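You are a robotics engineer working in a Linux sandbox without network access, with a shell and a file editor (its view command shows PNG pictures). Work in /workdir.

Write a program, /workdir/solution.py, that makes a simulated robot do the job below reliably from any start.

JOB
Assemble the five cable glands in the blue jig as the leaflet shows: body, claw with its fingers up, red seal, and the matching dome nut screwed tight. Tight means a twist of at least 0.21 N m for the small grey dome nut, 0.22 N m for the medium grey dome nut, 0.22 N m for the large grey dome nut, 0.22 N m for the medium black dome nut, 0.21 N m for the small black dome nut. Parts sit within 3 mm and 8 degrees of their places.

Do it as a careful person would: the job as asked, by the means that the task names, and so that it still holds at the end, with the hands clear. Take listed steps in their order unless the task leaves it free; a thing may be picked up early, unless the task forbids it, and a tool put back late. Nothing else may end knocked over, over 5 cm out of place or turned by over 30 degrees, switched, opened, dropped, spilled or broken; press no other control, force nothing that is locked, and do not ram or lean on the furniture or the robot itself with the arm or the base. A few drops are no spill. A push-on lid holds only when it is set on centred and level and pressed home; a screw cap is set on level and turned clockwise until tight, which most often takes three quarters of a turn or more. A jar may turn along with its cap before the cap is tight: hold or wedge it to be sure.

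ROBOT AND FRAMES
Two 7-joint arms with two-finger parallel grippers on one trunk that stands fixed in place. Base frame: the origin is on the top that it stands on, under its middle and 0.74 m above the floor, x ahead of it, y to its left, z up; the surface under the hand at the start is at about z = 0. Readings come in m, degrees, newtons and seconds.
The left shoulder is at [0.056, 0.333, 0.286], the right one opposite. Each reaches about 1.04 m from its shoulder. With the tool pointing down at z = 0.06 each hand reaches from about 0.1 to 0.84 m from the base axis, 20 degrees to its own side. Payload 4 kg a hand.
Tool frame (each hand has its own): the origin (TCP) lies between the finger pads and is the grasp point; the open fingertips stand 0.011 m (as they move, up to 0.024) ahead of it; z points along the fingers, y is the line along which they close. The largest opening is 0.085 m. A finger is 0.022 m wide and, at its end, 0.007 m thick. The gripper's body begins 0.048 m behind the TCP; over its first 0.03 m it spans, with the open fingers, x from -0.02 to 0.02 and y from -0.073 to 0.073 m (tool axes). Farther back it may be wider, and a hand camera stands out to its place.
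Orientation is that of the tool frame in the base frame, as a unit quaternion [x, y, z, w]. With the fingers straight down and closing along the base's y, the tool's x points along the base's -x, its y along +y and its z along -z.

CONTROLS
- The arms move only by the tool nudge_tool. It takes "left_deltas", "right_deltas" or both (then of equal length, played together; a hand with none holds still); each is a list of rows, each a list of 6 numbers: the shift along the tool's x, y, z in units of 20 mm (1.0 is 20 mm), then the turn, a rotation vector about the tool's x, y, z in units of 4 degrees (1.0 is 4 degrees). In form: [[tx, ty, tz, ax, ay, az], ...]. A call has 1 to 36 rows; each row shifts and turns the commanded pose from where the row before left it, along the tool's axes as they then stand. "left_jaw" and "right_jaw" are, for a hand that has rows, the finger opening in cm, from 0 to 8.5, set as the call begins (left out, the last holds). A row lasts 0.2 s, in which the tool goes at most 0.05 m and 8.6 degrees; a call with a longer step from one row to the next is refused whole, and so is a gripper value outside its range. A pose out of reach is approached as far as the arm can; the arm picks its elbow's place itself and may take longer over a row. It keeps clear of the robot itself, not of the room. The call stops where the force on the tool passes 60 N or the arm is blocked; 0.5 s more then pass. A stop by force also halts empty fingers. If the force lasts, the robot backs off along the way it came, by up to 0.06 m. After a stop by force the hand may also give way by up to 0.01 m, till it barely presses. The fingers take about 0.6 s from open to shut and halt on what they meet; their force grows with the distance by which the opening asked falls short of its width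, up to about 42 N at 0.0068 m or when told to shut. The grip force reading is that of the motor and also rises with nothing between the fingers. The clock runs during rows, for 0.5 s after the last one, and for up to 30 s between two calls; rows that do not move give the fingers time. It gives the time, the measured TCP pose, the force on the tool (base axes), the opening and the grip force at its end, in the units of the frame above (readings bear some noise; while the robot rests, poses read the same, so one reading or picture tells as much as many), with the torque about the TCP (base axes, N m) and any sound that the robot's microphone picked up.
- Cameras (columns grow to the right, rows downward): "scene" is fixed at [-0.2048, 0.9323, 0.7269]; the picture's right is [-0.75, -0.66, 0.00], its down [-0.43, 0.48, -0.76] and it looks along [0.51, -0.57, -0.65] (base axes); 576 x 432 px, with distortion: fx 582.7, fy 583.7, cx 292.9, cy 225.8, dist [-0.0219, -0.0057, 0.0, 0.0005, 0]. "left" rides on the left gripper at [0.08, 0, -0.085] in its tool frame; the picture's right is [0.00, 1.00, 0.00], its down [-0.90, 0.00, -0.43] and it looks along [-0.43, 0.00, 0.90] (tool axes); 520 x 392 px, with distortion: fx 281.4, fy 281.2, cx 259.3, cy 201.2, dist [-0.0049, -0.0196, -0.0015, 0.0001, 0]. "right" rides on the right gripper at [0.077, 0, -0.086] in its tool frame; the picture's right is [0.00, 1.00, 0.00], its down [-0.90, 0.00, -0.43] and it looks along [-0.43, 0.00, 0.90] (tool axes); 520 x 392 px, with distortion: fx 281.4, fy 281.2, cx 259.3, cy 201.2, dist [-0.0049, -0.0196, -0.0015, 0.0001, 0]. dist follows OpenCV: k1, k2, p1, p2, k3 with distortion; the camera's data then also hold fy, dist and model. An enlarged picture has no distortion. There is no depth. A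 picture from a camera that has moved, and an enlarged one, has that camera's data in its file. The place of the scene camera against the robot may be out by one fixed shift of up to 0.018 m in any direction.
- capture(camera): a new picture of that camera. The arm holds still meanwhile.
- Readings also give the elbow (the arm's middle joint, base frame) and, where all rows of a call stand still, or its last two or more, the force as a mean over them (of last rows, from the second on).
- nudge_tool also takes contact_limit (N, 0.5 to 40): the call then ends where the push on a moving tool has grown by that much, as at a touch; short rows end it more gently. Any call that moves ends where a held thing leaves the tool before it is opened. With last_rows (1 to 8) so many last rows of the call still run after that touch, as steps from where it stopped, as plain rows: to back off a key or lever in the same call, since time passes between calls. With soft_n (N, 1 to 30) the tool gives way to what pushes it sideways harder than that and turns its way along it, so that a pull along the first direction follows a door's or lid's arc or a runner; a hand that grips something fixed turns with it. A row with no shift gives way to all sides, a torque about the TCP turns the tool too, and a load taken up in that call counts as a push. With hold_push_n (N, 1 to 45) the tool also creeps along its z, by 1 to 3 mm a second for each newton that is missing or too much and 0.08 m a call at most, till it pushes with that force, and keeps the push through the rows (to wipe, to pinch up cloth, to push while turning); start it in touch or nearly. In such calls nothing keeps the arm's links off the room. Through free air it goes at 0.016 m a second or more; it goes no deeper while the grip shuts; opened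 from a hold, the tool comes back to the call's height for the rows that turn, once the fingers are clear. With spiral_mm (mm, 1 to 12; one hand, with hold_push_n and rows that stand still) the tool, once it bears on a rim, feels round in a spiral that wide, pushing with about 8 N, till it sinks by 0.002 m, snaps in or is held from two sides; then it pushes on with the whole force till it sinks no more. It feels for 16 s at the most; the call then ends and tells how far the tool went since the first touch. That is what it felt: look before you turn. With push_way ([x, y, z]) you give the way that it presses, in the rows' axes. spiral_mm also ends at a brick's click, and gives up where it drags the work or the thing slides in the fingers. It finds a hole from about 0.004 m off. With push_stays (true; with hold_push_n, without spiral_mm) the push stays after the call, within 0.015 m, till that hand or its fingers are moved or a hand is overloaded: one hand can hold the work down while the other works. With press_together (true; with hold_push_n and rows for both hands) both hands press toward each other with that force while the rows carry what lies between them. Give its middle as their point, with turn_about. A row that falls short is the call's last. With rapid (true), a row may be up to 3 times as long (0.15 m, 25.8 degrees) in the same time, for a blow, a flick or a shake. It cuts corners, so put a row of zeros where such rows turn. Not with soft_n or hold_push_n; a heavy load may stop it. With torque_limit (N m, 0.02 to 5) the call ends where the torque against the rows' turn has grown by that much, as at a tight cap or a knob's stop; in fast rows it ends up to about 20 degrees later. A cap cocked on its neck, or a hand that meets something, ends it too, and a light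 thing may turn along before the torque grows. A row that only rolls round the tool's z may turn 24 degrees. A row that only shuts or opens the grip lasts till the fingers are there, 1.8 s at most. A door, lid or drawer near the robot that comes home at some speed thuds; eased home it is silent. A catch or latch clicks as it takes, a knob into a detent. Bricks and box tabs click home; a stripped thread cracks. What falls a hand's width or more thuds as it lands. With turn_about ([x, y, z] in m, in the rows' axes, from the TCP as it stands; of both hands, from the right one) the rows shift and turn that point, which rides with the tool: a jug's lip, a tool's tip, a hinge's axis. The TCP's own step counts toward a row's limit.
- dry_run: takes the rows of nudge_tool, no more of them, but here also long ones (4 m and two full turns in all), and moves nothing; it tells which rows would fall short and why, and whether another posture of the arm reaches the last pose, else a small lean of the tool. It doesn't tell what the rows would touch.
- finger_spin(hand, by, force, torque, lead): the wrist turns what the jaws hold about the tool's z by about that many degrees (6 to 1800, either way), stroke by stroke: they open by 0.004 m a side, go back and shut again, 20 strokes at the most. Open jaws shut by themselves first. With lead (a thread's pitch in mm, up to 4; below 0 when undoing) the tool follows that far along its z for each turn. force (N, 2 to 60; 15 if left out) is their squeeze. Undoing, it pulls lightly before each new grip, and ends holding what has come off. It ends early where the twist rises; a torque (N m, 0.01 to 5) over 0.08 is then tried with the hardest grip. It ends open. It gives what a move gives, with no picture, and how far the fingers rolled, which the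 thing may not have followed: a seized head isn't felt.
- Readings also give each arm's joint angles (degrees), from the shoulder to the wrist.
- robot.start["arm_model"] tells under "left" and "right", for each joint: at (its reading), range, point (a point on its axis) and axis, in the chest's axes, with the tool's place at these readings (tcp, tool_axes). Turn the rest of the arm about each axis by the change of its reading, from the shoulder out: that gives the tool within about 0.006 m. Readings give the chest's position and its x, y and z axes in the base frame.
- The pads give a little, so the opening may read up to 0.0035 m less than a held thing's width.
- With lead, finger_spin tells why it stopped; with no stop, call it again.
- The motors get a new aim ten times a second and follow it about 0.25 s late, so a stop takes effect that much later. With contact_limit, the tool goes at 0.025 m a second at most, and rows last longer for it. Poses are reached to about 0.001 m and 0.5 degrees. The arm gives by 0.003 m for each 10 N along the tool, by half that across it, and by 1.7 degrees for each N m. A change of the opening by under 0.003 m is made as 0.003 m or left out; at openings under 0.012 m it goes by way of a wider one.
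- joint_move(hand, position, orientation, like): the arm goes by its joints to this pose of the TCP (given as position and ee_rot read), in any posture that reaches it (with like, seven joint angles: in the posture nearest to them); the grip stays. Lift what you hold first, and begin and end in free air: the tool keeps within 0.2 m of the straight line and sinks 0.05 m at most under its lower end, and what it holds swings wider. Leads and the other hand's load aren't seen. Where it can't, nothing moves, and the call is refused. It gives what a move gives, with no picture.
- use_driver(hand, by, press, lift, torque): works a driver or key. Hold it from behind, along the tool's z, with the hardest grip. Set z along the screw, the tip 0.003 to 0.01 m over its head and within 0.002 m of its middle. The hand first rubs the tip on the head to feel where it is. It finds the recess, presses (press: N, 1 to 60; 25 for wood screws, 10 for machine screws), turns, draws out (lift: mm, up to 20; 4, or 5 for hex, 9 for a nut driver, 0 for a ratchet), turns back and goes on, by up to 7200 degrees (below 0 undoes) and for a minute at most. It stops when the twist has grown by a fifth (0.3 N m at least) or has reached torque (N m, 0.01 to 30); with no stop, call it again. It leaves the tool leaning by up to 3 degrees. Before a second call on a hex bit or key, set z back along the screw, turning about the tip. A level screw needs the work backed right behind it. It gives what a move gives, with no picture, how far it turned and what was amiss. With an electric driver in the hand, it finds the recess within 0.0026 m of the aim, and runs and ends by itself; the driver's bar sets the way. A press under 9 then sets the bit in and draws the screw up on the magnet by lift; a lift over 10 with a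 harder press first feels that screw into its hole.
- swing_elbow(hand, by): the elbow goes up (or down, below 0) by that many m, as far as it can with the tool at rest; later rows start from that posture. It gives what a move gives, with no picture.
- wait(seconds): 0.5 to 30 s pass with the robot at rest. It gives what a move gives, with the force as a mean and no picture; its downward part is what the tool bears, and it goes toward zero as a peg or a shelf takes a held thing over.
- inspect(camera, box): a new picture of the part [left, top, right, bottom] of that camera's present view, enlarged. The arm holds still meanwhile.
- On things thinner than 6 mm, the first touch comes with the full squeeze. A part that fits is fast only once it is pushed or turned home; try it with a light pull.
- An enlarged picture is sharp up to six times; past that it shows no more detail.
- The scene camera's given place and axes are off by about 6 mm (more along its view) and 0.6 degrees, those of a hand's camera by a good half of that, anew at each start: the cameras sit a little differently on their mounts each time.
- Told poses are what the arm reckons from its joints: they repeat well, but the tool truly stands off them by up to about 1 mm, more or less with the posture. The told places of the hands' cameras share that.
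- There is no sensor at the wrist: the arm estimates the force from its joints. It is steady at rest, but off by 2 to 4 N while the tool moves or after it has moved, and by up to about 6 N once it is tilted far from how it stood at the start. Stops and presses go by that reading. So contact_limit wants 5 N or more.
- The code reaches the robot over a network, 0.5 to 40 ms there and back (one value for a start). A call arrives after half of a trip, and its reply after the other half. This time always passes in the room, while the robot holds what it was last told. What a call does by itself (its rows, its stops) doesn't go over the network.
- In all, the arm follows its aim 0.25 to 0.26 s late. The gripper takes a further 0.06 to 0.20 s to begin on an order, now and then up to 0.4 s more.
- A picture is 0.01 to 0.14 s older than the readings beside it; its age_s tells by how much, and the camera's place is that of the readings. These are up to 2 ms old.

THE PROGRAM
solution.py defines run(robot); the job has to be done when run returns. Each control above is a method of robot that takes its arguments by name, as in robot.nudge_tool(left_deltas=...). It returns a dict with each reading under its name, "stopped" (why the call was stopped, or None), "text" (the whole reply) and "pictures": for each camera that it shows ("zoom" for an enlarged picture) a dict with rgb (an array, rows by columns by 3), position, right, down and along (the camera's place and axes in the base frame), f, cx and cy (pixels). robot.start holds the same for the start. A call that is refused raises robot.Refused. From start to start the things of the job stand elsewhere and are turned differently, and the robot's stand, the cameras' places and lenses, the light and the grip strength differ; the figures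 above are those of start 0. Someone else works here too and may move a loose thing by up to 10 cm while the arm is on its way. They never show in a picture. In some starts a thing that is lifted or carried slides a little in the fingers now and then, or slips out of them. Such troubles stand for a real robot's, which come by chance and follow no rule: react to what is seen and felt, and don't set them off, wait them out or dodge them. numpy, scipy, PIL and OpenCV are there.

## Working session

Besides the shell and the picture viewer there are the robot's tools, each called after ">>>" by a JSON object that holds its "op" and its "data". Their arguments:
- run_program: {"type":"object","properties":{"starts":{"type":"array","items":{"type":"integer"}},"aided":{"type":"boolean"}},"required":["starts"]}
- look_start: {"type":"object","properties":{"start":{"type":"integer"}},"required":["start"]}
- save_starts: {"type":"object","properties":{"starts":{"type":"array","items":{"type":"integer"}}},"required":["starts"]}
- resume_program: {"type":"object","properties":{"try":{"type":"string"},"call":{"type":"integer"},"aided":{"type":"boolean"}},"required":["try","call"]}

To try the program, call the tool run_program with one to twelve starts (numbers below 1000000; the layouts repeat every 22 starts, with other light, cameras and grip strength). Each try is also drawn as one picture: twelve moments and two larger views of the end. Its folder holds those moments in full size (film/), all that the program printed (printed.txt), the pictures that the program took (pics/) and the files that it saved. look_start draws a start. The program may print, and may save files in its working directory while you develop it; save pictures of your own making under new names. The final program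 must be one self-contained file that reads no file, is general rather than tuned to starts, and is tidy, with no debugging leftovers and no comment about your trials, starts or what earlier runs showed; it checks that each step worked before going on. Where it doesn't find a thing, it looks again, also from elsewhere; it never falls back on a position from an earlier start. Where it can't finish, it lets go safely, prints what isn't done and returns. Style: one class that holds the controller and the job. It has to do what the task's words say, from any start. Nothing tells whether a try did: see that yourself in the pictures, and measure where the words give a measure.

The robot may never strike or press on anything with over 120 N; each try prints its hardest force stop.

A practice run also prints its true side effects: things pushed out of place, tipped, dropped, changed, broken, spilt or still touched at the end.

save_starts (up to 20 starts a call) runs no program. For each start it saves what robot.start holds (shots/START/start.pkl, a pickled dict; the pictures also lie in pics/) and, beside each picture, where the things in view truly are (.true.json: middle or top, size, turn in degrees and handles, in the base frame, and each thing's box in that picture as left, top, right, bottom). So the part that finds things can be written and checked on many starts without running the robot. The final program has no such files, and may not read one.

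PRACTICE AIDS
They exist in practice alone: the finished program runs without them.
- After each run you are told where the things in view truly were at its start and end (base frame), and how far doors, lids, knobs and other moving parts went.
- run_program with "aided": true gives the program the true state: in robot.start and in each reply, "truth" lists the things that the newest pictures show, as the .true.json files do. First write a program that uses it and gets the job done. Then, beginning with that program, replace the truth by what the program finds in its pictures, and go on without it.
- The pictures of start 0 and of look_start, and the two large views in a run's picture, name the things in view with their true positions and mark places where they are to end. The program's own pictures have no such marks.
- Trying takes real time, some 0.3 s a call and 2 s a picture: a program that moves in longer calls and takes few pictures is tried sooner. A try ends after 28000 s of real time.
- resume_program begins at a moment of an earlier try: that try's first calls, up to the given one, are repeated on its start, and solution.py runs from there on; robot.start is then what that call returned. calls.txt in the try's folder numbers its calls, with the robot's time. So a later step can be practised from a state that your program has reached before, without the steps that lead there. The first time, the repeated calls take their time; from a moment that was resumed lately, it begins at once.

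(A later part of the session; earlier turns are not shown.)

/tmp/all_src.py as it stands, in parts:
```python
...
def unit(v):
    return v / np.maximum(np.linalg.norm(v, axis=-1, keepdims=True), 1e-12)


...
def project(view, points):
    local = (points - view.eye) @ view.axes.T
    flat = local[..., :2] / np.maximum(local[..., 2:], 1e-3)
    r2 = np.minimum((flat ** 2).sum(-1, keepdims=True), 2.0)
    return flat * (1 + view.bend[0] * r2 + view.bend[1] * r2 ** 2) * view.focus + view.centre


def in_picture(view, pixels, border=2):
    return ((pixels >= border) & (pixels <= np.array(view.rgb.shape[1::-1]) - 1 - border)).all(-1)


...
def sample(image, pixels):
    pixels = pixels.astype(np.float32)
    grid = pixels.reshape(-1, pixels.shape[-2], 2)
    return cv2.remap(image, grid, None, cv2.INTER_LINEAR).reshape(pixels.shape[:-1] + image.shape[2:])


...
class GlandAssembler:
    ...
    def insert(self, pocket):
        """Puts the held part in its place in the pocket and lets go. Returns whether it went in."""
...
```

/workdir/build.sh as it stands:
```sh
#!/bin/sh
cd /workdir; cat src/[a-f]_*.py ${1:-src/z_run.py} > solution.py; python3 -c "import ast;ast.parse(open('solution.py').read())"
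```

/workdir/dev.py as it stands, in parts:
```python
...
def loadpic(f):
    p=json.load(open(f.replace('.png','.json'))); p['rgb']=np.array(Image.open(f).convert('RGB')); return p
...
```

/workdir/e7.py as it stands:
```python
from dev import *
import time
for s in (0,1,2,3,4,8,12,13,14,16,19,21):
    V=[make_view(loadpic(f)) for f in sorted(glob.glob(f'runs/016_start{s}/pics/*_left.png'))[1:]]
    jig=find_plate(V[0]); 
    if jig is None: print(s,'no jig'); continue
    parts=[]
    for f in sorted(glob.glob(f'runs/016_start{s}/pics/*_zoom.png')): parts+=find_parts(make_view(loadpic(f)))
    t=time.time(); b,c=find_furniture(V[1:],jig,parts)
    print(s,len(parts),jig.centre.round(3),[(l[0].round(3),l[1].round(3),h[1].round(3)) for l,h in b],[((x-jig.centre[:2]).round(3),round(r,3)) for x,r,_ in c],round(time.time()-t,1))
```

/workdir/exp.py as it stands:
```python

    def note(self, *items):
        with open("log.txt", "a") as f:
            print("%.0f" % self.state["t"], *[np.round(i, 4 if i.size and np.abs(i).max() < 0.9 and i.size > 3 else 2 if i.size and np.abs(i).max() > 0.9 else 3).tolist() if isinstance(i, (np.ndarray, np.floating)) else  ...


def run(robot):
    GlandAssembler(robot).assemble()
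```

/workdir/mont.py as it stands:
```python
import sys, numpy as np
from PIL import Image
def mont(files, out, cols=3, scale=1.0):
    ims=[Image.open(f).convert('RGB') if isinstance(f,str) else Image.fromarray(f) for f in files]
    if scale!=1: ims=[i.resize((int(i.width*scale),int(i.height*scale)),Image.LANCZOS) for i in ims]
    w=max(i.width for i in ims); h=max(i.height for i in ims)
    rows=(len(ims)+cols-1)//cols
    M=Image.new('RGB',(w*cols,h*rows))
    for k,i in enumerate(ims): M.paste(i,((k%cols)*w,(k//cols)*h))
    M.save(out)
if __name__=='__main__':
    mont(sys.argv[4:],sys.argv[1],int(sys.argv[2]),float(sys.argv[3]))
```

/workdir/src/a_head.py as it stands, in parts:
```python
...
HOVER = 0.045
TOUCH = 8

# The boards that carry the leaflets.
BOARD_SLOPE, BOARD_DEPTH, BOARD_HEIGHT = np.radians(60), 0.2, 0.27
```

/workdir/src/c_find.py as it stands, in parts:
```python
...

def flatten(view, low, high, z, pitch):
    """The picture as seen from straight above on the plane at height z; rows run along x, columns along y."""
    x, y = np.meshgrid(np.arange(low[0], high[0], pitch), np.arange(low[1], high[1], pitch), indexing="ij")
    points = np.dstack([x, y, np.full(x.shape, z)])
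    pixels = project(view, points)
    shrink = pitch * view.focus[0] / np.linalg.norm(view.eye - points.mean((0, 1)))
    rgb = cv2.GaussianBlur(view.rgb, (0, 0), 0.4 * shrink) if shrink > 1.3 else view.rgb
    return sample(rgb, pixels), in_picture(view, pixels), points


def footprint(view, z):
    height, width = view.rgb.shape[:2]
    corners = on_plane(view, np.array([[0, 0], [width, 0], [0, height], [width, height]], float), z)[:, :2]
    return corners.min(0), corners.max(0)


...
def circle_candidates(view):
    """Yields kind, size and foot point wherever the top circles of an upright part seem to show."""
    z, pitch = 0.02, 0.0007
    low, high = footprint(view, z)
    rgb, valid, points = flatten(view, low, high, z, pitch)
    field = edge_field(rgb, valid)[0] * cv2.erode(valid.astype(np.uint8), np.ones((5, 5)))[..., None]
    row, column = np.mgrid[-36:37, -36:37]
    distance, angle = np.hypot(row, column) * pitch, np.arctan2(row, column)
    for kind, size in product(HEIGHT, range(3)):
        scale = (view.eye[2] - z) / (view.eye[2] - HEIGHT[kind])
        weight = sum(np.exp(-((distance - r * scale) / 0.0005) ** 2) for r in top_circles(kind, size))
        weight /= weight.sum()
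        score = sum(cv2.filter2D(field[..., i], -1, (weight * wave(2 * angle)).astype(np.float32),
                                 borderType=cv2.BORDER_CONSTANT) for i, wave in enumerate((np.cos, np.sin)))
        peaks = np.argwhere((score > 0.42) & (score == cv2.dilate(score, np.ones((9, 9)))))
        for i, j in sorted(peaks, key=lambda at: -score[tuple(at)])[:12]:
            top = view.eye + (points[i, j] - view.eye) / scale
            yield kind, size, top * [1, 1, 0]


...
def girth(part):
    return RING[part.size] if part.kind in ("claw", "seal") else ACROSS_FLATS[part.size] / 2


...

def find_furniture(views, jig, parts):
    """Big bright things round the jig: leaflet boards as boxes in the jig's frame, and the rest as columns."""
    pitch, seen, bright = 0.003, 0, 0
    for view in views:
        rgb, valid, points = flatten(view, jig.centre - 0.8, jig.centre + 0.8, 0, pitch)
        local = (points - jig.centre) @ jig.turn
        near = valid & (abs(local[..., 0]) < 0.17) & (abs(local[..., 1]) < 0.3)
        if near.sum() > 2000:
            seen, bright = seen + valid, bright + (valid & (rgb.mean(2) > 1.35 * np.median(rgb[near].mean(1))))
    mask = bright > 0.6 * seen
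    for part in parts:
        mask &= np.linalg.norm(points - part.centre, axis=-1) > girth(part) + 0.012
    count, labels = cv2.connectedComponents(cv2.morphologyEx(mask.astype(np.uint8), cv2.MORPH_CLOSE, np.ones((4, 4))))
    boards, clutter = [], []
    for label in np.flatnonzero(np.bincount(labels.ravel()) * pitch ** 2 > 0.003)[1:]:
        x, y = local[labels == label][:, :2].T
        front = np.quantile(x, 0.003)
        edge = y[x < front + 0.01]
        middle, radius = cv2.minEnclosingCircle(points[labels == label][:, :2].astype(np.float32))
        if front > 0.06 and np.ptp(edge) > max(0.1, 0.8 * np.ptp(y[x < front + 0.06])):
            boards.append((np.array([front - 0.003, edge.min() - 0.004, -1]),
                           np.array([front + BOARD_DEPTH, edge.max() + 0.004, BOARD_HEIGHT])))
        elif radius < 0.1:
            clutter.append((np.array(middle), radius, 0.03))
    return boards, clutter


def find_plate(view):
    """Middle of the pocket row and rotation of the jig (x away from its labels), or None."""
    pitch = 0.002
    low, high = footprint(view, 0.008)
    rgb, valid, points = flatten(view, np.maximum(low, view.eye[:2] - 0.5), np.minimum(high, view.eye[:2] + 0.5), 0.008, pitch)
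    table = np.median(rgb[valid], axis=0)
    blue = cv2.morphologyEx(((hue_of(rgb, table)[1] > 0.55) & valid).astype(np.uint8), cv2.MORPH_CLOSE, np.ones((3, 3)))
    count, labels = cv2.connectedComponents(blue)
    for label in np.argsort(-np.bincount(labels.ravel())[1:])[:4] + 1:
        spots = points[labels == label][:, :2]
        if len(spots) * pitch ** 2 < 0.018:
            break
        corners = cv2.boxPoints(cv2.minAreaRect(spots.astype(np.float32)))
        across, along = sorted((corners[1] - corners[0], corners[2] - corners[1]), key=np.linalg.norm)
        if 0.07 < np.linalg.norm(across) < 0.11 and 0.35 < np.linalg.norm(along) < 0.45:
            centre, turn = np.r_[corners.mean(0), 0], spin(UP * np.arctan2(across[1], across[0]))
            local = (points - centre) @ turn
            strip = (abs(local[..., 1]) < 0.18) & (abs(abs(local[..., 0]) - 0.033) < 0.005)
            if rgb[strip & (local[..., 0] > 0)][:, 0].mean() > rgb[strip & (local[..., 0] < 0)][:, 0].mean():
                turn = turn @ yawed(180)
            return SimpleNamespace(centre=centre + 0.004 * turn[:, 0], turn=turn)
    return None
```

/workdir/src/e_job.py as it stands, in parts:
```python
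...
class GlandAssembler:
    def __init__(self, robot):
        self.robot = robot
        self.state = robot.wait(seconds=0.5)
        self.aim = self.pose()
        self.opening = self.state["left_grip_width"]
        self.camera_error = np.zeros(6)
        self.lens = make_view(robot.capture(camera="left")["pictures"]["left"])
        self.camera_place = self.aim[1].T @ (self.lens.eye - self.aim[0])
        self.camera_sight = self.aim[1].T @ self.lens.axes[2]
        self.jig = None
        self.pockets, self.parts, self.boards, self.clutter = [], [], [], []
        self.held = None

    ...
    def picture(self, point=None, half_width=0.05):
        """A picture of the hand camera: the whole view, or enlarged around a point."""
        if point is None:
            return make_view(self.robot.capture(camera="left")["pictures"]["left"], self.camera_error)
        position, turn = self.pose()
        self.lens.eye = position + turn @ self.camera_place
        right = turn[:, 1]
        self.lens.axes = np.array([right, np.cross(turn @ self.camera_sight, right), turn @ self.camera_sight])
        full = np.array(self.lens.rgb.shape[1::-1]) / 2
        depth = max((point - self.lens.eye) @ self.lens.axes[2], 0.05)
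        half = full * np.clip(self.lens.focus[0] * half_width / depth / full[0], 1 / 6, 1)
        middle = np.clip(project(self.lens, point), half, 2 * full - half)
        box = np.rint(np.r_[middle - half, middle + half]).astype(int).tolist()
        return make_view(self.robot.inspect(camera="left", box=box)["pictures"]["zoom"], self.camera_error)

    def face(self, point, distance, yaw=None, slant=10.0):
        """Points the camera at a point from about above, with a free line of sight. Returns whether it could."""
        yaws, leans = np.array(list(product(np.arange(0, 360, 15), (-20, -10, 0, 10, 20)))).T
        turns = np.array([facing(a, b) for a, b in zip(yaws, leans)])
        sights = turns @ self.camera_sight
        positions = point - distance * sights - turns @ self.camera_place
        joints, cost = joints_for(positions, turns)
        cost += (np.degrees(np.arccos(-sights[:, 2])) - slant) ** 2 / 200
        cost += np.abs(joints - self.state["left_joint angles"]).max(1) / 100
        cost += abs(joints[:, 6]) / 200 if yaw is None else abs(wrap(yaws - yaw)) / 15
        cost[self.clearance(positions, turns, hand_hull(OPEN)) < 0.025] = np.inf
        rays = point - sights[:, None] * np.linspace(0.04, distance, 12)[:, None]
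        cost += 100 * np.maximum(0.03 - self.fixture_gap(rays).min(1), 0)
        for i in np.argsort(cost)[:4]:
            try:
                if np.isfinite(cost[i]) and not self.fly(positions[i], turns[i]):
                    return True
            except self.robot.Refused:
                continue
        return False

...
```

View /tmp/m.png

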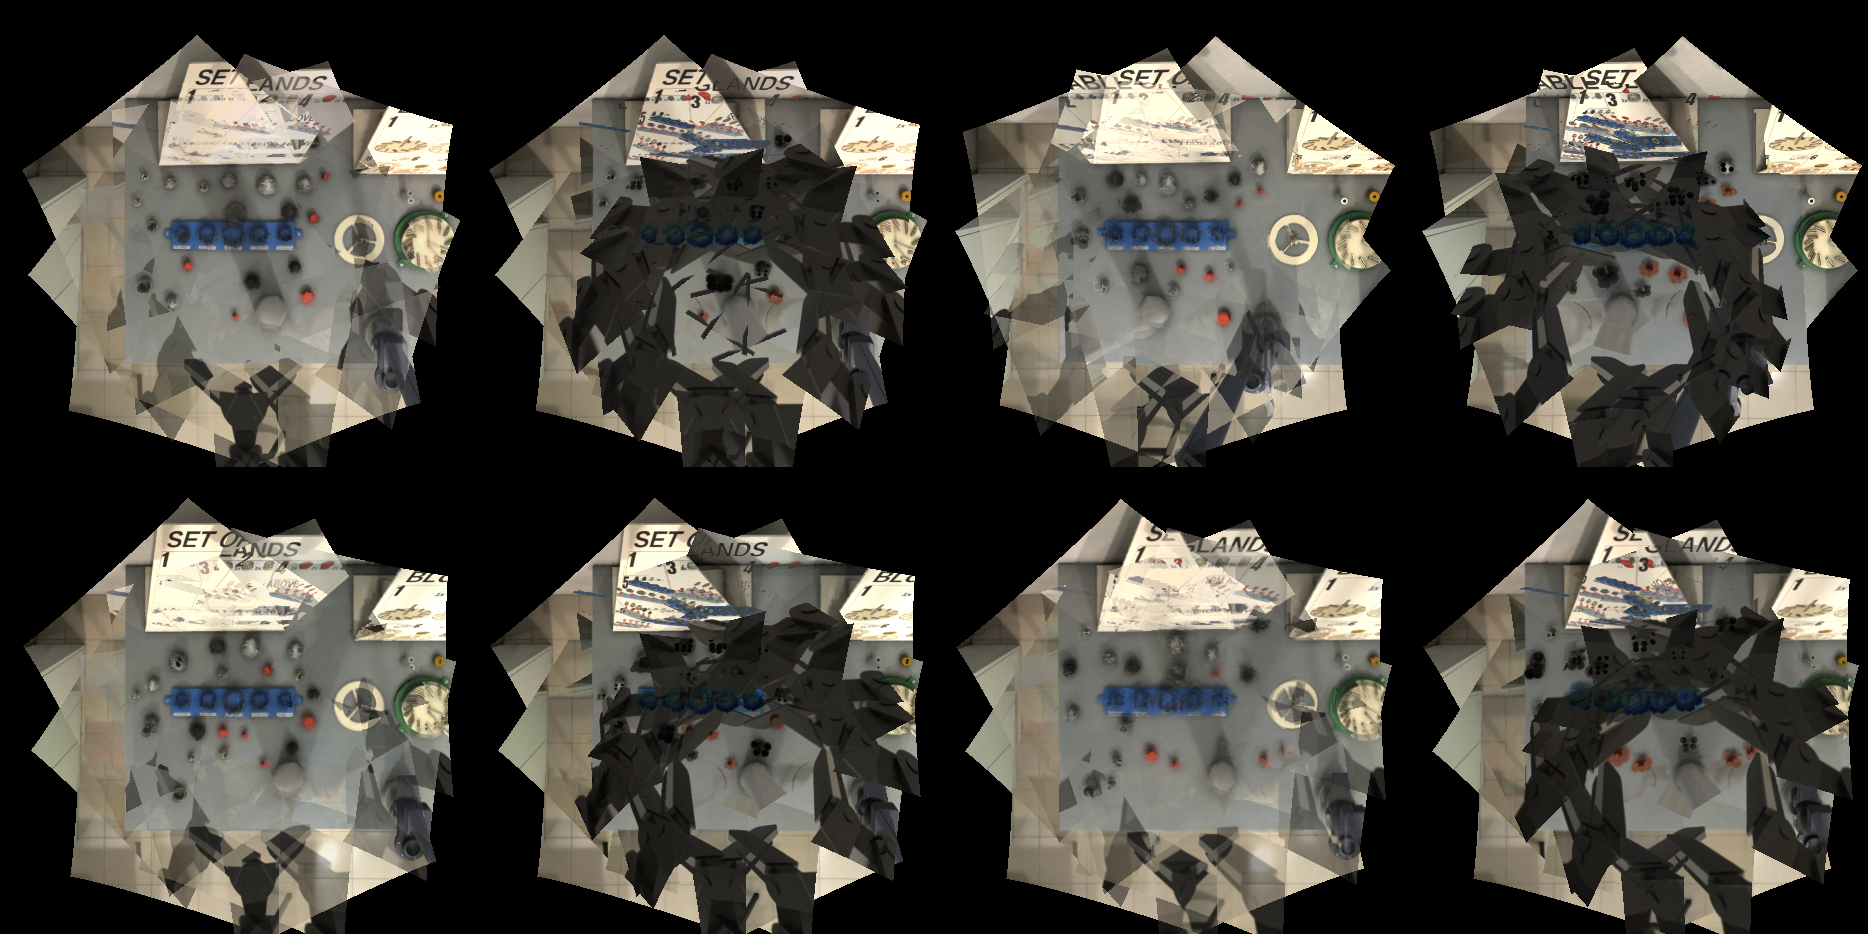

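```bash
cd /workdir && python3 - <<'EOF'
p='src/c_find.py'; s=open(p).read()
old=s[s.index("def flatten("):s.index("def footprint(")]
new='''def grid(low, high, z, pitch):
    """Points on a level plane; rows run along x, columns along y."""
    x, y = np.meshgrid(np.arange(low[0], high[0], pitch), np.arange(low[1], high[1], pitch), indexing="ij")
    return np.dstack([x, y, np.full(x.shape, z)])


def flatten(view, points):
    """The picture's colours at the points of a grid, and where it shows them."""
    pixels = project(view, points)
    pitch = np.linalg.norm(points[0, 0] - points[0, 1])
    shrink = pitch * view.focus[0] / np.linalg.norm(view.eye - points.mean((0, 1)))
    rgb = cv2.GaussianBlur(view.rgb, (0, 0), 0.4 * shrink) if shrink > 1.3 else view.rgb
    local = (points - view.eye) @ view.axes.T
    return sample(rgb, pixels), in_picture(view, pixels) & (local[..., 1] < CLEAR_OF_FINGERS * local[..., 2])


'''
s=s.replace(old,new)
s=s.replace('''    low, high = footprint(view, z)
    rgb, valid, points = flatten(view, low, high, z, pitch)
''','''    points = grid(*footprint(view, z), z, pitch)
    rgb, valid = flatten(view, points)
''')
s=s.replace('''    rgb, valid, points = flatten(view, np.maximum(low, view.eye[:2] - 0.5), np.minimum(high, view.eye[:2] + 0.5), 0.008, pitch)
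''','''    points = grid(np.maximum(low, view.eye[:2] - 0.5), np.minimum(high, view.eye[:2] + 0.5), 0.008, pitch)
    rgb, valid = flatten(view, points)
''')
old=s[s.index("def find_furniture("):s.index("def find_plate(")]
new='''def blobs(mask):
    count, labels = cv2.connectedComponents(mask)
    return [labels == label for label in range(1, count)]


def find_furniture(views, jig, parts):
    """Big bright things round the jig: leaflet boards as boxes in the jig's frame, and the rest as columns."""
    local = grid((-0.3, -0.6), (0.36, 0.45), 0, 0.003)
    points, seen, bright = jig.centre + local @ jig.turn.T, 0, 0
    for view in views:
        rgb, valid = flatten(view, points)
        near = valid & (abs(local[..., 0]) < 0.17) & (abs(local[..., 1]) < 0.3)
        if near.sum() > 1000:
            seen, bright = seen + valid, bright + (valid & (rgb.mean(2) > 1.55 * np.median(rgb[near].mean(1))))
    mask = bright > 0.45 * seen
    for part in parts:
        mask &= np.linalg.norm(points - part.centre, axis=-1) > girth(part) + 0.008
    mask = cv2.morphologyEx(mask.astype(np.uint8), cv2.MORPH_CLOSE, np.ones((5, 5)))
    fronts = mask * (1 - np.roll(mask, 4, 0)) * (np.roll(seen, 4, 0) > 0) * (local[..., 0] > 0.1)
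    fronts = cv2.morphologyEx(fronts.astype(np.uint8), cv2.MORPH_CLOSE, np.ones((1, 15)))
    boards, clutter = [], []
    for blob in blobs(cv2.morphologyEx(fronts, cv2.MORPH_OPEN, np.ones((1, 41)))):
        low, high = local[blob].min(0), local[blob].max(0)
        boards.append((low - [0.003, 0.006, 1], np.array([low[0] + BOARD_DEPTH, high[1] + 0.006, BOARD_HEIGHT])))
    for blob in blobs(mask):
        middle, radius = cv2.minEnclosingCircle(points[blob][:, :2].astype(np.float32))
        if 0.05 < radius < 0.1 and blob.sum() * 0.003 ** 2 > 1.3 * radius ** 2:
            clutter.append((np.array(middle), radius, 0.03))
    return boards, clutter


'''
s=s.replace(old,new)
open(p,'w').write(s)
p='src/a_head.py'; s=open(p).read()
s=s.replace("TOUCH = 8\n","TOUCH = 8\nCLEAR_OF_FINGERS = 0.3\n")
open(p,'w').write(s)
EOF
python3 e7.py 2>&1 | sed 's/np.float64//g'; python3 - <<'EOF'
import sys; sys.path.insert(0,'/workdir')
from dev import *
for f in ('/workdir/runs/018_start0/pics/006_left.png',):
    p=loadpic(f); d=p['rgb'].mean(2)<60
    print([ (r,int(d[r].sum())) for r in range(200,392,8)], p['cy'])
EOF
```

```text
0 35 [0.302 0.402 0.   ] [((0.177), (-0.606), (-0.369)), ((0.21), (-0.213), (0.228))] [(array([-0.019, -0.391]), 0.079), (array([0.321, 0.297]), 0.06)] 0.2
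1 30 [0.293 0.446 0.   ] [((0.174), (-0.606), (-0.36)), ((0.204), (-0.21), (0.225)), ((0.288), (-0.312), (-0.171))] [(array([-0.026, -0.584]), 0.079), (array([-0.02 , -0.378]), 0.076), (array([0.326, 0.318]), 0.055)] 0.3
2 30 [0.293 0.498 0.   ] [((0.177), (-0.606), (-0.36)), ((0.201), (-0.228), (0.21)), ((0.279), (-0.345), (-0.189))] [(array([-0.024, -0.585]), 0.08), (array([-0.019, -0.378]), 0.076)] 0.3
3 33 [0.289 0.291 0.   ] [((0.177), (-0.606), (-0.357)), ((0.21), (-0.219), (0.243))] [(array([-0.129,  0.357]), 0.074), (array([-0.035, -0.555]), 0.074), (array([-0.019, -0.377]), 0.077)] 0.2
4 35 [0.29  0.399 0.   ] [((0.18), (-0.606), (-0.36)), ((0.21), (-0.204), (0.234))] [(array([-0.264, -0.498]), 0.055), (array([-0.171,  0.361]), 0.053), (array([-0.03 , -0.576]), 0.087), (array([-0.015, -0.382]), 0.077), (array([0.317, 0.297]), 0.063)] 0.3
8 29 [0.292 0.303 0.   ] [((0.186), (-0.495), (-0.363)), ((0.204), (-0.222), (0.222))] [(array([-0.147,  0.356]), 0.059), (array([-0.027, -0.56 ]), 0.074), (array([-0.013, -0.382]), 0.076)] 0.3
12 29 [0.288 0.302 0.   ] [((0.18), (-0.606), (-0.36)), ((0.21), (-0.231), (0.222))] [(array([-0.15 ,  0.355]), 0.059), (array([-0.028, -0.563]), 0.075), (array([-0.014, -0.379]), 0.075)] 0.3
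13 32 [0.238 0.443 0.   ] [((0.177), (-0.606), (-0.36)), ((0.204), (-0.216), (0.21))] [(array([-0.026, -0.587]), 0.08), (array([-0.018, -0.377]), 0.077)] 0.2
14 33 [0.291 0.498 0.   ] [((0.177), (-0.606), (-0.36)), ((0.204), (-0.168), (0.267))] [(array([-0.173,  0.355]), 0.051), (array([-0.024, -0.585]), 0.079), (array([-0.017, -0.378]), 0.076), (array([0.303, 0.331]), 0.053)] 0.3
16 28 [0.291 0.294 0.   ] [((0.177), (-0.606), (-0.357)), ((0.204), (-0.234), (0.228))] [(array([-0.135,  0.357]), 0.071), (array([-0.034, -0.558]), 0.073), (array([-0.019, -0.378]), 0.076)] 0.2
19 31 [0.297 0.497 0.   ] [((0.174), (-0.606), (-0.366)), ((0.201), (-0.225), (0.213))] [(array([-0.029, -0.585]), 0.078), (array([-0.021, -0.383]), 0.077)] 0.3
21 27 [0.287 0.493 0.   ] [((0.18), (-0.606), (-0.36)), ((0.207), (-0.222), (0.213))] [(array([-0.021, -0.589]), 0.082), (array([-0.016, -0.377]), 0.079)] 0.3
[(200, 92), (208, 4), (216, 12), (224, 0), (232, 27), (240, 73), (248, 64), (256, 59), (264, 77), (272, 98), (280, 133), (288, 135), (296, 140), (304, 166), (312, 150), (320, 192), (328, 231), (336, 237), (344, 250), (352, 243), (360, 220), (368, 202), (376, 197), (384, 201)] 201.2
```

```bash
cd /workdir && python3 - <<'EOF'
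p='src/c_find.py'; s=open(p).read()
old=s[s.index("    mask = bright > 0.45 * seen"):s.index("    fronts = cv2.morphologyEx(fronts")]
new='''    share = bright / np.maximum(seen, 1)
    for part in parts:
        share *= np.linalg.norm(points - part.centre, axis=-1) > girth(part) + 0.008
    mask = cv2.morphologyEx((share > 0.6).astype(np.uint8), cv2.MORPH_CLOSE, np.ones((5, 5)))
    fronts = mask * np.roll((share < 0.15) & (seen > 0), 4, 0) * (local[..., 0] > 0.1)
'''
s=s.replace(old,new)
open(p,'w').write(s)
p='src/a_head.py'; s=open(p).read()
s=s.replace("CLEAR_OF_FINGERS = 0.3\n","CLEAR_OF_FINGERS = 0.12\n")
open(p,'w').write(s)
p='src/e_job.py'; s=open(p).read()
s=s.replace("        self.camera_sight = self.aim[1].T @ self.lens.axes[2]\n","        self.camera_axes = self.lens.axes @ self.aim[1]\n")
s=s.replace('''        self.lens.eye = position + turn @ self.camera_place
        right = turn[:, 1]
        self.lens.axes = np.array([right, np.cross(turn @ self.camera_sight, right), turn @ self.camera_sight])
''','''        self.lens.eye, self.lens.axes = position + turn @ self.camera_place, self.camera_axes @ turn.T
''')
s=s.replace("sights = turns @ self.camera_sight","sights = turns @ unit(self.camera_axes[2] - 0.25 * self.camera_axes[1])")
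open(p,'w').write(s)
EOF
grep -n camera_sight src/*; ./build.sh exp.py
```

```text
(no output)
```

>>> {"op": "run_program", "data": {"starts": [0,8,13,21]}}

```text
start 0: the program crashed; ended at 72 s after 55 calls; force stops 0; side effects: none; picture: runs/019_start0/film.png
truly, at the start (base frame, m): small grey gland body middle [0.185, 0.403, 0.015], turned 48.0 degrees; small claw middle [0.1, 0.531, 0.009], turned -14.0 degrees; medium grey gland body middle [0.169, 0.605, 0.015], turned -150.0 degrees; medium claw middle [0.456, 0.448, 0.009], turned 67.0 degrees; large grey gland body middle [0.386, 0.438, 0.015], turned -180.0 degrees; large claw middle [0.376, 0.592, 0.009], turned 58.0 degrees; large seal middle [0.175, 0.47, 0.008], turned -10.0 degrees; medium black gland body middle [0.08, 0.443, 0.015], turned -177.0 degrees; medium claw middle [0.391, 0.68, 0.009], turned -180.0 degrees; medium seal middle [0.29, 0.676, 0.008], turned 175.0 degrees; small black gland body middle [0.356, 0.16, 0.015], turned 173.0 degrees; small claw middle [0.473, 0.585, 0.009], turned 82.0 degrees; small seal middle [0.399, 0.256, 0.008], turned 162.0 degrees; small grey dome nut middle [0.423, 0.501, 0.012], turned -88.0 degrees; medium grey dome nut middle [0.458, 0.252, 0.012], turned -168.0 degrees; large grey dome nut middle [0.437, 0.332, 0.012], turned -177.0 degrees
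truly, at the end (base frame, m): small grey gland body middle [0.185, 0.403, 0.015], turned 48.0 degrees; small claw middle [0.1, 0.531, 0.009], turned -14.0 degrees; small seal middle [0.131, 0.148, 0.008], turned -72.0 degrees; medium grey gland body middle [0.169, 0.605, 0.015], turned -150.0 degrees; medium claw middle [0.456, 0.448, 0.009], turned 67.0 degrees; medium seal middle [0.114, 0.261, 0.008], turned 128.0 degrees; large grey gland body middle [0.386, 0.438, 0.015], turned -180.0 degrees; large claw middle [0.376, 0.592, 0.009], turned 58.0 degrees; large seal middle [0.175, 0.47, 0.008], turned -10.0 degrees; medium black gland body middle [0.08, 0.443, 0.015], turned -177.0 degrees; medium claw middle [0.391, 0.68, 0.009], turned -180.0 degrees; medium seal middle [0.29, 0.676, 0.008], turned 175.0 degrees; small black gland body middle [0.356, 0.16, 0.015], turned 173.0 degrees; small claw middle [0.473, 0.585, 0.009], turned 82.0 degrees; small seal middle [0.399, 0.256, 0.008], turned 162.0 degrees; small grey dome nut middle [0.423, 0.501, 0.012], turned -88.0 degrees
Traceback (most recent call last):
  File "solution.py", line 1203, in run
    GlandAssembler(robot).assemble()
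    ~~~~~~~~~~~~~~~~~~~~~~~~~~~~~~^^
  File "solution.py", line 1189, in assemble
    self.survey()
    ~~~~~~~~~~~^^
  File "solution.py", line 846, in survey
    self.note("survey", " ".join(f"{p.kind}{p.size}{'b' * p.black}({p.centre[0]:.3f},{p.centre[1]:.3f}):{p.score:.2f}" for p in sorted(self.parts, key=lambda p: (p.kind, p.size))))
                        ~~~~~~~~^^^^^^^^^^^^^^^^^^^^^^^^^^^^^^^^^^^^^^^^^^^^^^^^^^^^^^^^^^^^^^^^^^^^^^^^^^^^^^^^^^^^^^^^^^^^^^^^^^^^^^^^^^^^^^^^^^^^^^^^^^^^^^^^^^^^^^^^^^^^^^^^^^^
  File "solution.py", line 846, in <genexpr>
    self.note("survey", " ".join(f"{p.kind}{p.size}{'b' * p.black}({p.centre[0]:.3f},{p.centre[1]:.3f}):{p.score:.2f}" for p in sorted(self.parts, key=lambda p: (p.kind, p.size))))
                                                    ~~~~^~~~~~~~~
TypeError: can't multiply sequence by non-int of type 'numpy.bool'

start 8: the program crashed; ended at 74 s after 55 calls; force stops 0; side effects: none; picture: runs/019_start8/film.png
truly, at the start (base frame, m): small grey gland body middle [0.402, 0.231, 0.015], turned -127.0 degrees; small claw middle [0.428, 0.46, 0.009], turned 167.0 degrees; small seal middle [0.142, 0.434, 0.008], turned -65.0 degrees; medium grey gland body middle [0.164, 0.562, 0.015], turned 75.0 degrees; medium claw middle [0.379, 0.414, 0.009], turned -157.0 degrees; medium seal middle [0.345, 0.072, 0.008], turned 42.0 degrees; large grey gland body middle [0.019, 0.21, 0.015], turned -60.0 degrees; large claw middle [0.39, 0.33, 0.009], turned 91.0 degrees; large seal middle [0.546, -0.016, 0.008], turned 44.0 degrees; medium black gland body middle [0.239, 0.08, 0.015], turned -77.0 degrees; medium claw middle [0.446, 0.534, 0.009], turned 25.0 degrees; medium seal middle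 [0.096, 0.478, 0.008], turned 179.0 degrees; small black gland body middle [0.201, 0.208, 0.015], turned 63.0 degrees; small claw middle [0.359, 0.481, 0.009], turned 104.0 degrees; small grey dome nut middle [0.196, 0.446, 0.012], turned 72.0 degrees; medium grey dome nut middle [0.415, 0.127, 0.012], turned -93.0 degrees
truly, at the end (base frame, m): small grey gland body middle [0.402, 0.231, 0.015], turned -127.0 degrees; small claw middle [0.428, 0.46, 0.009], turned 167.0 degrees; small seal middle [0.142, 0.434, 0.008], turned -65.0 degrees; medium grey gland body middle [0.164, 0.562, 0.015], turned 75.0 degrees; medium claw middle [0.379, 0.414, 0.009], turned -157.0 degrees; medium seal middle [0.345, 0.072, 0.008], turned 42.0 degrees; large grey gland body middle [0.019, 0.21, 0.015], turned -60.0 degrees; large claw middle [0.39, 0.33, 0.009], turned 91.0 degrees; large seal middle [0.546, -0.016, 0.008], turned 44.0 degrees; medium black gland body middle [0.239, 0.08, 0.015], turned -77.0 degrees; medium claw middle [0.446, 0.534, 0.009], turned 25.0 degrees; medium seal middle [0.096, 0.478, 0.008], turned 179.0 degrees; small black gland body middle [0.201, 0.208, 0.015], turned 63.0 degrees; small claw middle [0.359, 0.481, 0.009], turned 104.0 degrees; small seal middle [0.099, 0.048, 0.008], turned -45.0 degrees; small grey dome nut middle [0.196, 0.446, 0.012], turned 72.0 degrees
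Traceback (most recent call last):
  File "solution.py", line 1203, in run
    GlandAssembler(robot).assemble()
    ~~~~~~~~~~~~~~~~~~~~~~~~~~~~~~^^
  File "solution.py", line 1189, in assemble
    self.survey()
    ~~~~~~~~~~~^^
  File "solution.py", line 846, in survey
    self.note("survey", " ".join(f"{p.kind}{p.size}{'b' * p.black}({p.centre[0]:.3f},{p.centre[1]:.3f}):{p.score:.2f}" for p in sorted(self.parts, key=lambda p: (p.kind, p.size))))
                        ~~~~~~~~^^^^^^^^^^^^^^^^^^^^^^^^^^^^^^^^^^^^^^^^^^^^^^^^^^^^^^^^^^^^^^^^^^^^^^^^^^^^^^^^^^^^^^^^^^^^^^^^^^^^^^^^^^^^^^^^^^^^^^^^^^^^^^^^^^^^^^^^^^^^^^^^^^^
  File "solution.py", line 846, in <genexpr>
    self.note("survey", " ".join(f"{p.kind}{p.size}{'b' * p.black}({p.centre[0]:.3f},{p.centre[1]:.3f}):{p.score:.2f}" for p in sorted(self.parts, key=lambda p: (p.kind, p.size))))
                                                    ~~~~^~~~~~~~~
TypeError: can't multiply sequence by non-int of type 'numpy.bool'

start 13: the program crashed; ended at 73 s after 55 calls; force stops 0; side effects: none; picture: runs/019_start13/film.png
truly, at the start (base frame, m): small grey gland body middle [0.311, 0.233, 0.015], turned -30.0 degrees; small claw middle [0.208, 0.682, 0.009], turned -83.0 degrees; medium grey gland body middle [0.297, 0.665, 0.015], turned 3.0 degrees; medium claw middle [0.374, 0.686, 0.009], turned -173.0 degrees; medium seal middle [0.09, 0.539, 0.008], turned -37.0 degrees; large grey gland body middle [0.333, 0.433, 0.015], turned -89.0 degrees; large claw middle [0.035, 0.711, 0.009], turned -87.0 degrees; large seal middle [0.184, 0.239, 0.008], turned 33.0 degrees; medium black gland body middle [0.334, 0.529, 0.015], turned -91.0 degrees; medium claw middle [0.12, 0.625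, 0.009], turned -71.0 degrees; medium seal middle [0.085, 0.407, 0.008], turned 173.0 degrees; small black gland body middle [0.374, 0.24, 0.015], turned -94.0 degrees; small claw middle [-0.013, 0.44, 0.009], turned 79.0 degrees; small grey dome nut middle [0.341, 0.595, 0.012], turned 101.0 degrees; medium grey dome nut middle [0.397, 0.347, 0.012], turned 127.0 degrees; large grey dome nut middle [0.164, 0.546, 0.012], turned -176.0 degrees
truly, at the end (base frame, m): small grey gland body middle [0.311, 0.233, 0.015], turned -30.0 degrees; small claw middle [0.208, 0.682, 0.009], turned -83.0 degrees; small seal middle [0.077, 0.255, 0.008], turned -78.0 degrees; medium grey gland body middle [0.297, 0.665, 0.015], turned 3.0 degrees; medium claw middle [0.374, 0.686, 0.009], turned -173.0 degrees; medium seal middle [0.09, 0.539, 0.008], turned -37.0 degrees; large grey gland body middle [0.333, 0.433, 0.015], turned -89.0 degrees; large claw middle [0.035, 0.711, 0.009], turned -87.0 degrees; large seal middle [0.184, 0.239, 0.008], turned 33.0 degrees; medium black gland body middle [0.334, 0.529, 0.015], turned -91.0 degrees; medium claw middle [0.12, 0.625, 0.009], turned -71.0 degrees; medium seal middle [0.085, 0.407, 0.008], turned 173.0 degrees; small black gland body middle [0.374, 0.24, 0.015], turned -94.0 degrees; small claw middle [-0.013, 0.44, 0.009], turned 79.0 degrees; small seal middle [0.096, 0.13, 0.008], turned 46.0 degrees; small grey dome nut middle [0.341, 0.595, 0.012], turned 101.0 degrees
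Traceback (most recent call last):
  File "solution.py", line 1203, in run
    GlandAssembler(robot).assemble()
    ~~~~~~~~~~~~~~~~~~~~~~~~~~~~~~^^
  File "solution.py", line 1189, in assemble
    self.survey()
    ~~~~~~~~~~~^^
  File "solution.py", line 846, in survey
    self.note("survey", " ".join(f"{p.kind}{p.size}{'b' * p.black}({p.centre[0]:.3f},{p.centre[1]:.3f}):{p.score:.2f}" for p in sorted(self.parts, key=lambda p: (p.kind, p.size))))
                        ~~~~~~~~^^^^^^^^^^^^^^^^^^^^^^^^^^^^^^^^^^^^^^^^^^^^^^^^^^^^^^^^^^^^^^^^^^^^^^^^^^^^^^^^^^^^^^^^^^^^^^^^^^^^^^^^^^^^^^^^^^^^^^^^^^^^^^^^^^^^^^^^^^^^^^^^^^^
  File "solution.py", line 846, in <genexpr>
    self.note("survey", " ".join(f"{p.kind}{p.size}{'b' * p.black}({p.centre[0]:.3f},{p.centre[1]:.3f}):{p.score:.2f}" for p in sorted(self.parts, key=lambda p: (p.kind, p.size))))
                                                    ~~~~^~~~~~~~~
TypeError: can't multiply sequence by non-int of type 'numpy.bool'

start 21: the program crashed; ended at 70 s after 55 calls; force stops 0; side effects: none; picture: runs/019_start21/film.png
truly, at the start (base frame, m): small grey gland body middle [0.215, 0.618, 0.015], turned 47.0 degrees; small claw middle [0.489, 0.738, 0.009], turned -109.0 degrees; small seal middle [0.368, 0.353, 0.008], turned 113.0 degrees; medium grey gland body middle [0.409, 0.666, 0.015], turned 82.0 degrees; medium claw middle [0.163, 0.331, 0.009], turned 71.0 degrees; large grey gland body middle [0.369, 0.463, 0.015], turned 15.0 degrees; large claw middle [0.034, 0.722, 0.009], turned 47.0 degrees; large seal middle [0.129, 0.544, 0.008], turned -16.0 degrees; medium black gland body middle [0.386, 0.784, 0.015], turned 140.0 degrees; medium claw middle [0.113, 0.647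, 0.009], turned 161.0 degrees; medium seal middle [0.101, 0.475, 0.008], turned 68.0 degrees; small black gland body middle [0.51, 0.229, 0.015], turned -119.0 degrees; small claw middle [0.044, 0.662, 0.009], turned 139.0 degrees; small grey dome nut middle [0.253, 0.774, 0.012], turned 147.0 degrees; medium grey dome nut middle [0.427, 0.36, 0.012], turned 143.0 degrees; large grey dome nut middle [0.452, 0.467, 0.012], turned -95.0 degrees
truly, at the end (base frame, m): small grey gland body middle [0.215, 0.618, 0.015], turned 47.0 degrees; small claw middle [0.489, 0.738, 0.009], turned -109.0 degrees; small seal middle [0.368, 0.353, 0.008], turned 113.0 degrees; medium grey gland body middle [0.409, 0.666, 0.015], turned 82.0 degrees; medium claw middle [0.163, 0.331, 0.009], turned 71.0 degrees; medium seal middle [0.114, 0.207, 0.008], turned -72.0 degrees; large grey gland body middle [0.369, 0.463, 0.015], turned 15.0 degrees; large claw middle [0.034, 0.722, 0.009], turned 47.0 degrees; large seal middle [0.129, 0.544, 0.008], turned -16.0 degrees; medium black gland body middle [0.386, 0.784, 0.015], turned 140.0 degrees; medium claw middle [0.113, 0.647, 0.009], turned 161.0 degrees; medium seal middle [0.101, 0.475, 0.008], turned 68.0 degrees; small black gland body middle [0.51, 0.229, 0.015], turned -119.0 degrees; small claw middle [0.044, 0.662, 0.009], turned 139.0 degrees; small seal middle [0.141, 0.152, 0.008], turned 24.0 degrees; small grey dome nut middle [0.253, 0.774, 0.012], turned 147.0 degrees
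Traceback (most recent call last):
  File "solution.py", line 1203, in run
    GlandAssembler(robot).assemble()
    ~~~~~~~~~~~~~~~~~~~~~~~~~~~~~~^^
  File "solution.py", line 1189, in assemble
    self.survey()
    ~~~~~~~~~~~^^
  File "solution.py", line 846, in survey
    self.note("survey", " ".join(f"{p.kind}{p.size}{'b' * p.black}({p.centre[0]:.3f},{p.centre[1]:.3f}):{p.score:.2f}" for p in sorted(self.parts, key=lambda p: (p.kind, p.size))))
                        ~~~~~~~~^^^^^^^^^^^^^^^^^^^^^^^^^^^^^^^^^^^^^^^^^^^^^^^^^^^^^^^^^^^^^^^^^^^^^^^^^^^^^^^^^^^^^^^^^^^^^^^^^^^^^^^^^^^^^^^^^^^^^^^^^^^^^^^^^^^^^^^^^^^^^^^^^^^
  File "solution.py", line 846, in <genexpr>
    self.note("survey", " ".join(f"{p.kind}{p.size}{'b' * p.black}({p.centre[0]:.3f},{p.centre[1]:.3f}):{p.score:.2f}" for p in sorted(self.parts, key=lambda p: (p.kind, p.size))))
                                                    ~~~~^~~~~~~~~
TypeError: can't multiply sequence by non-int of type 'numpy.bool'
```

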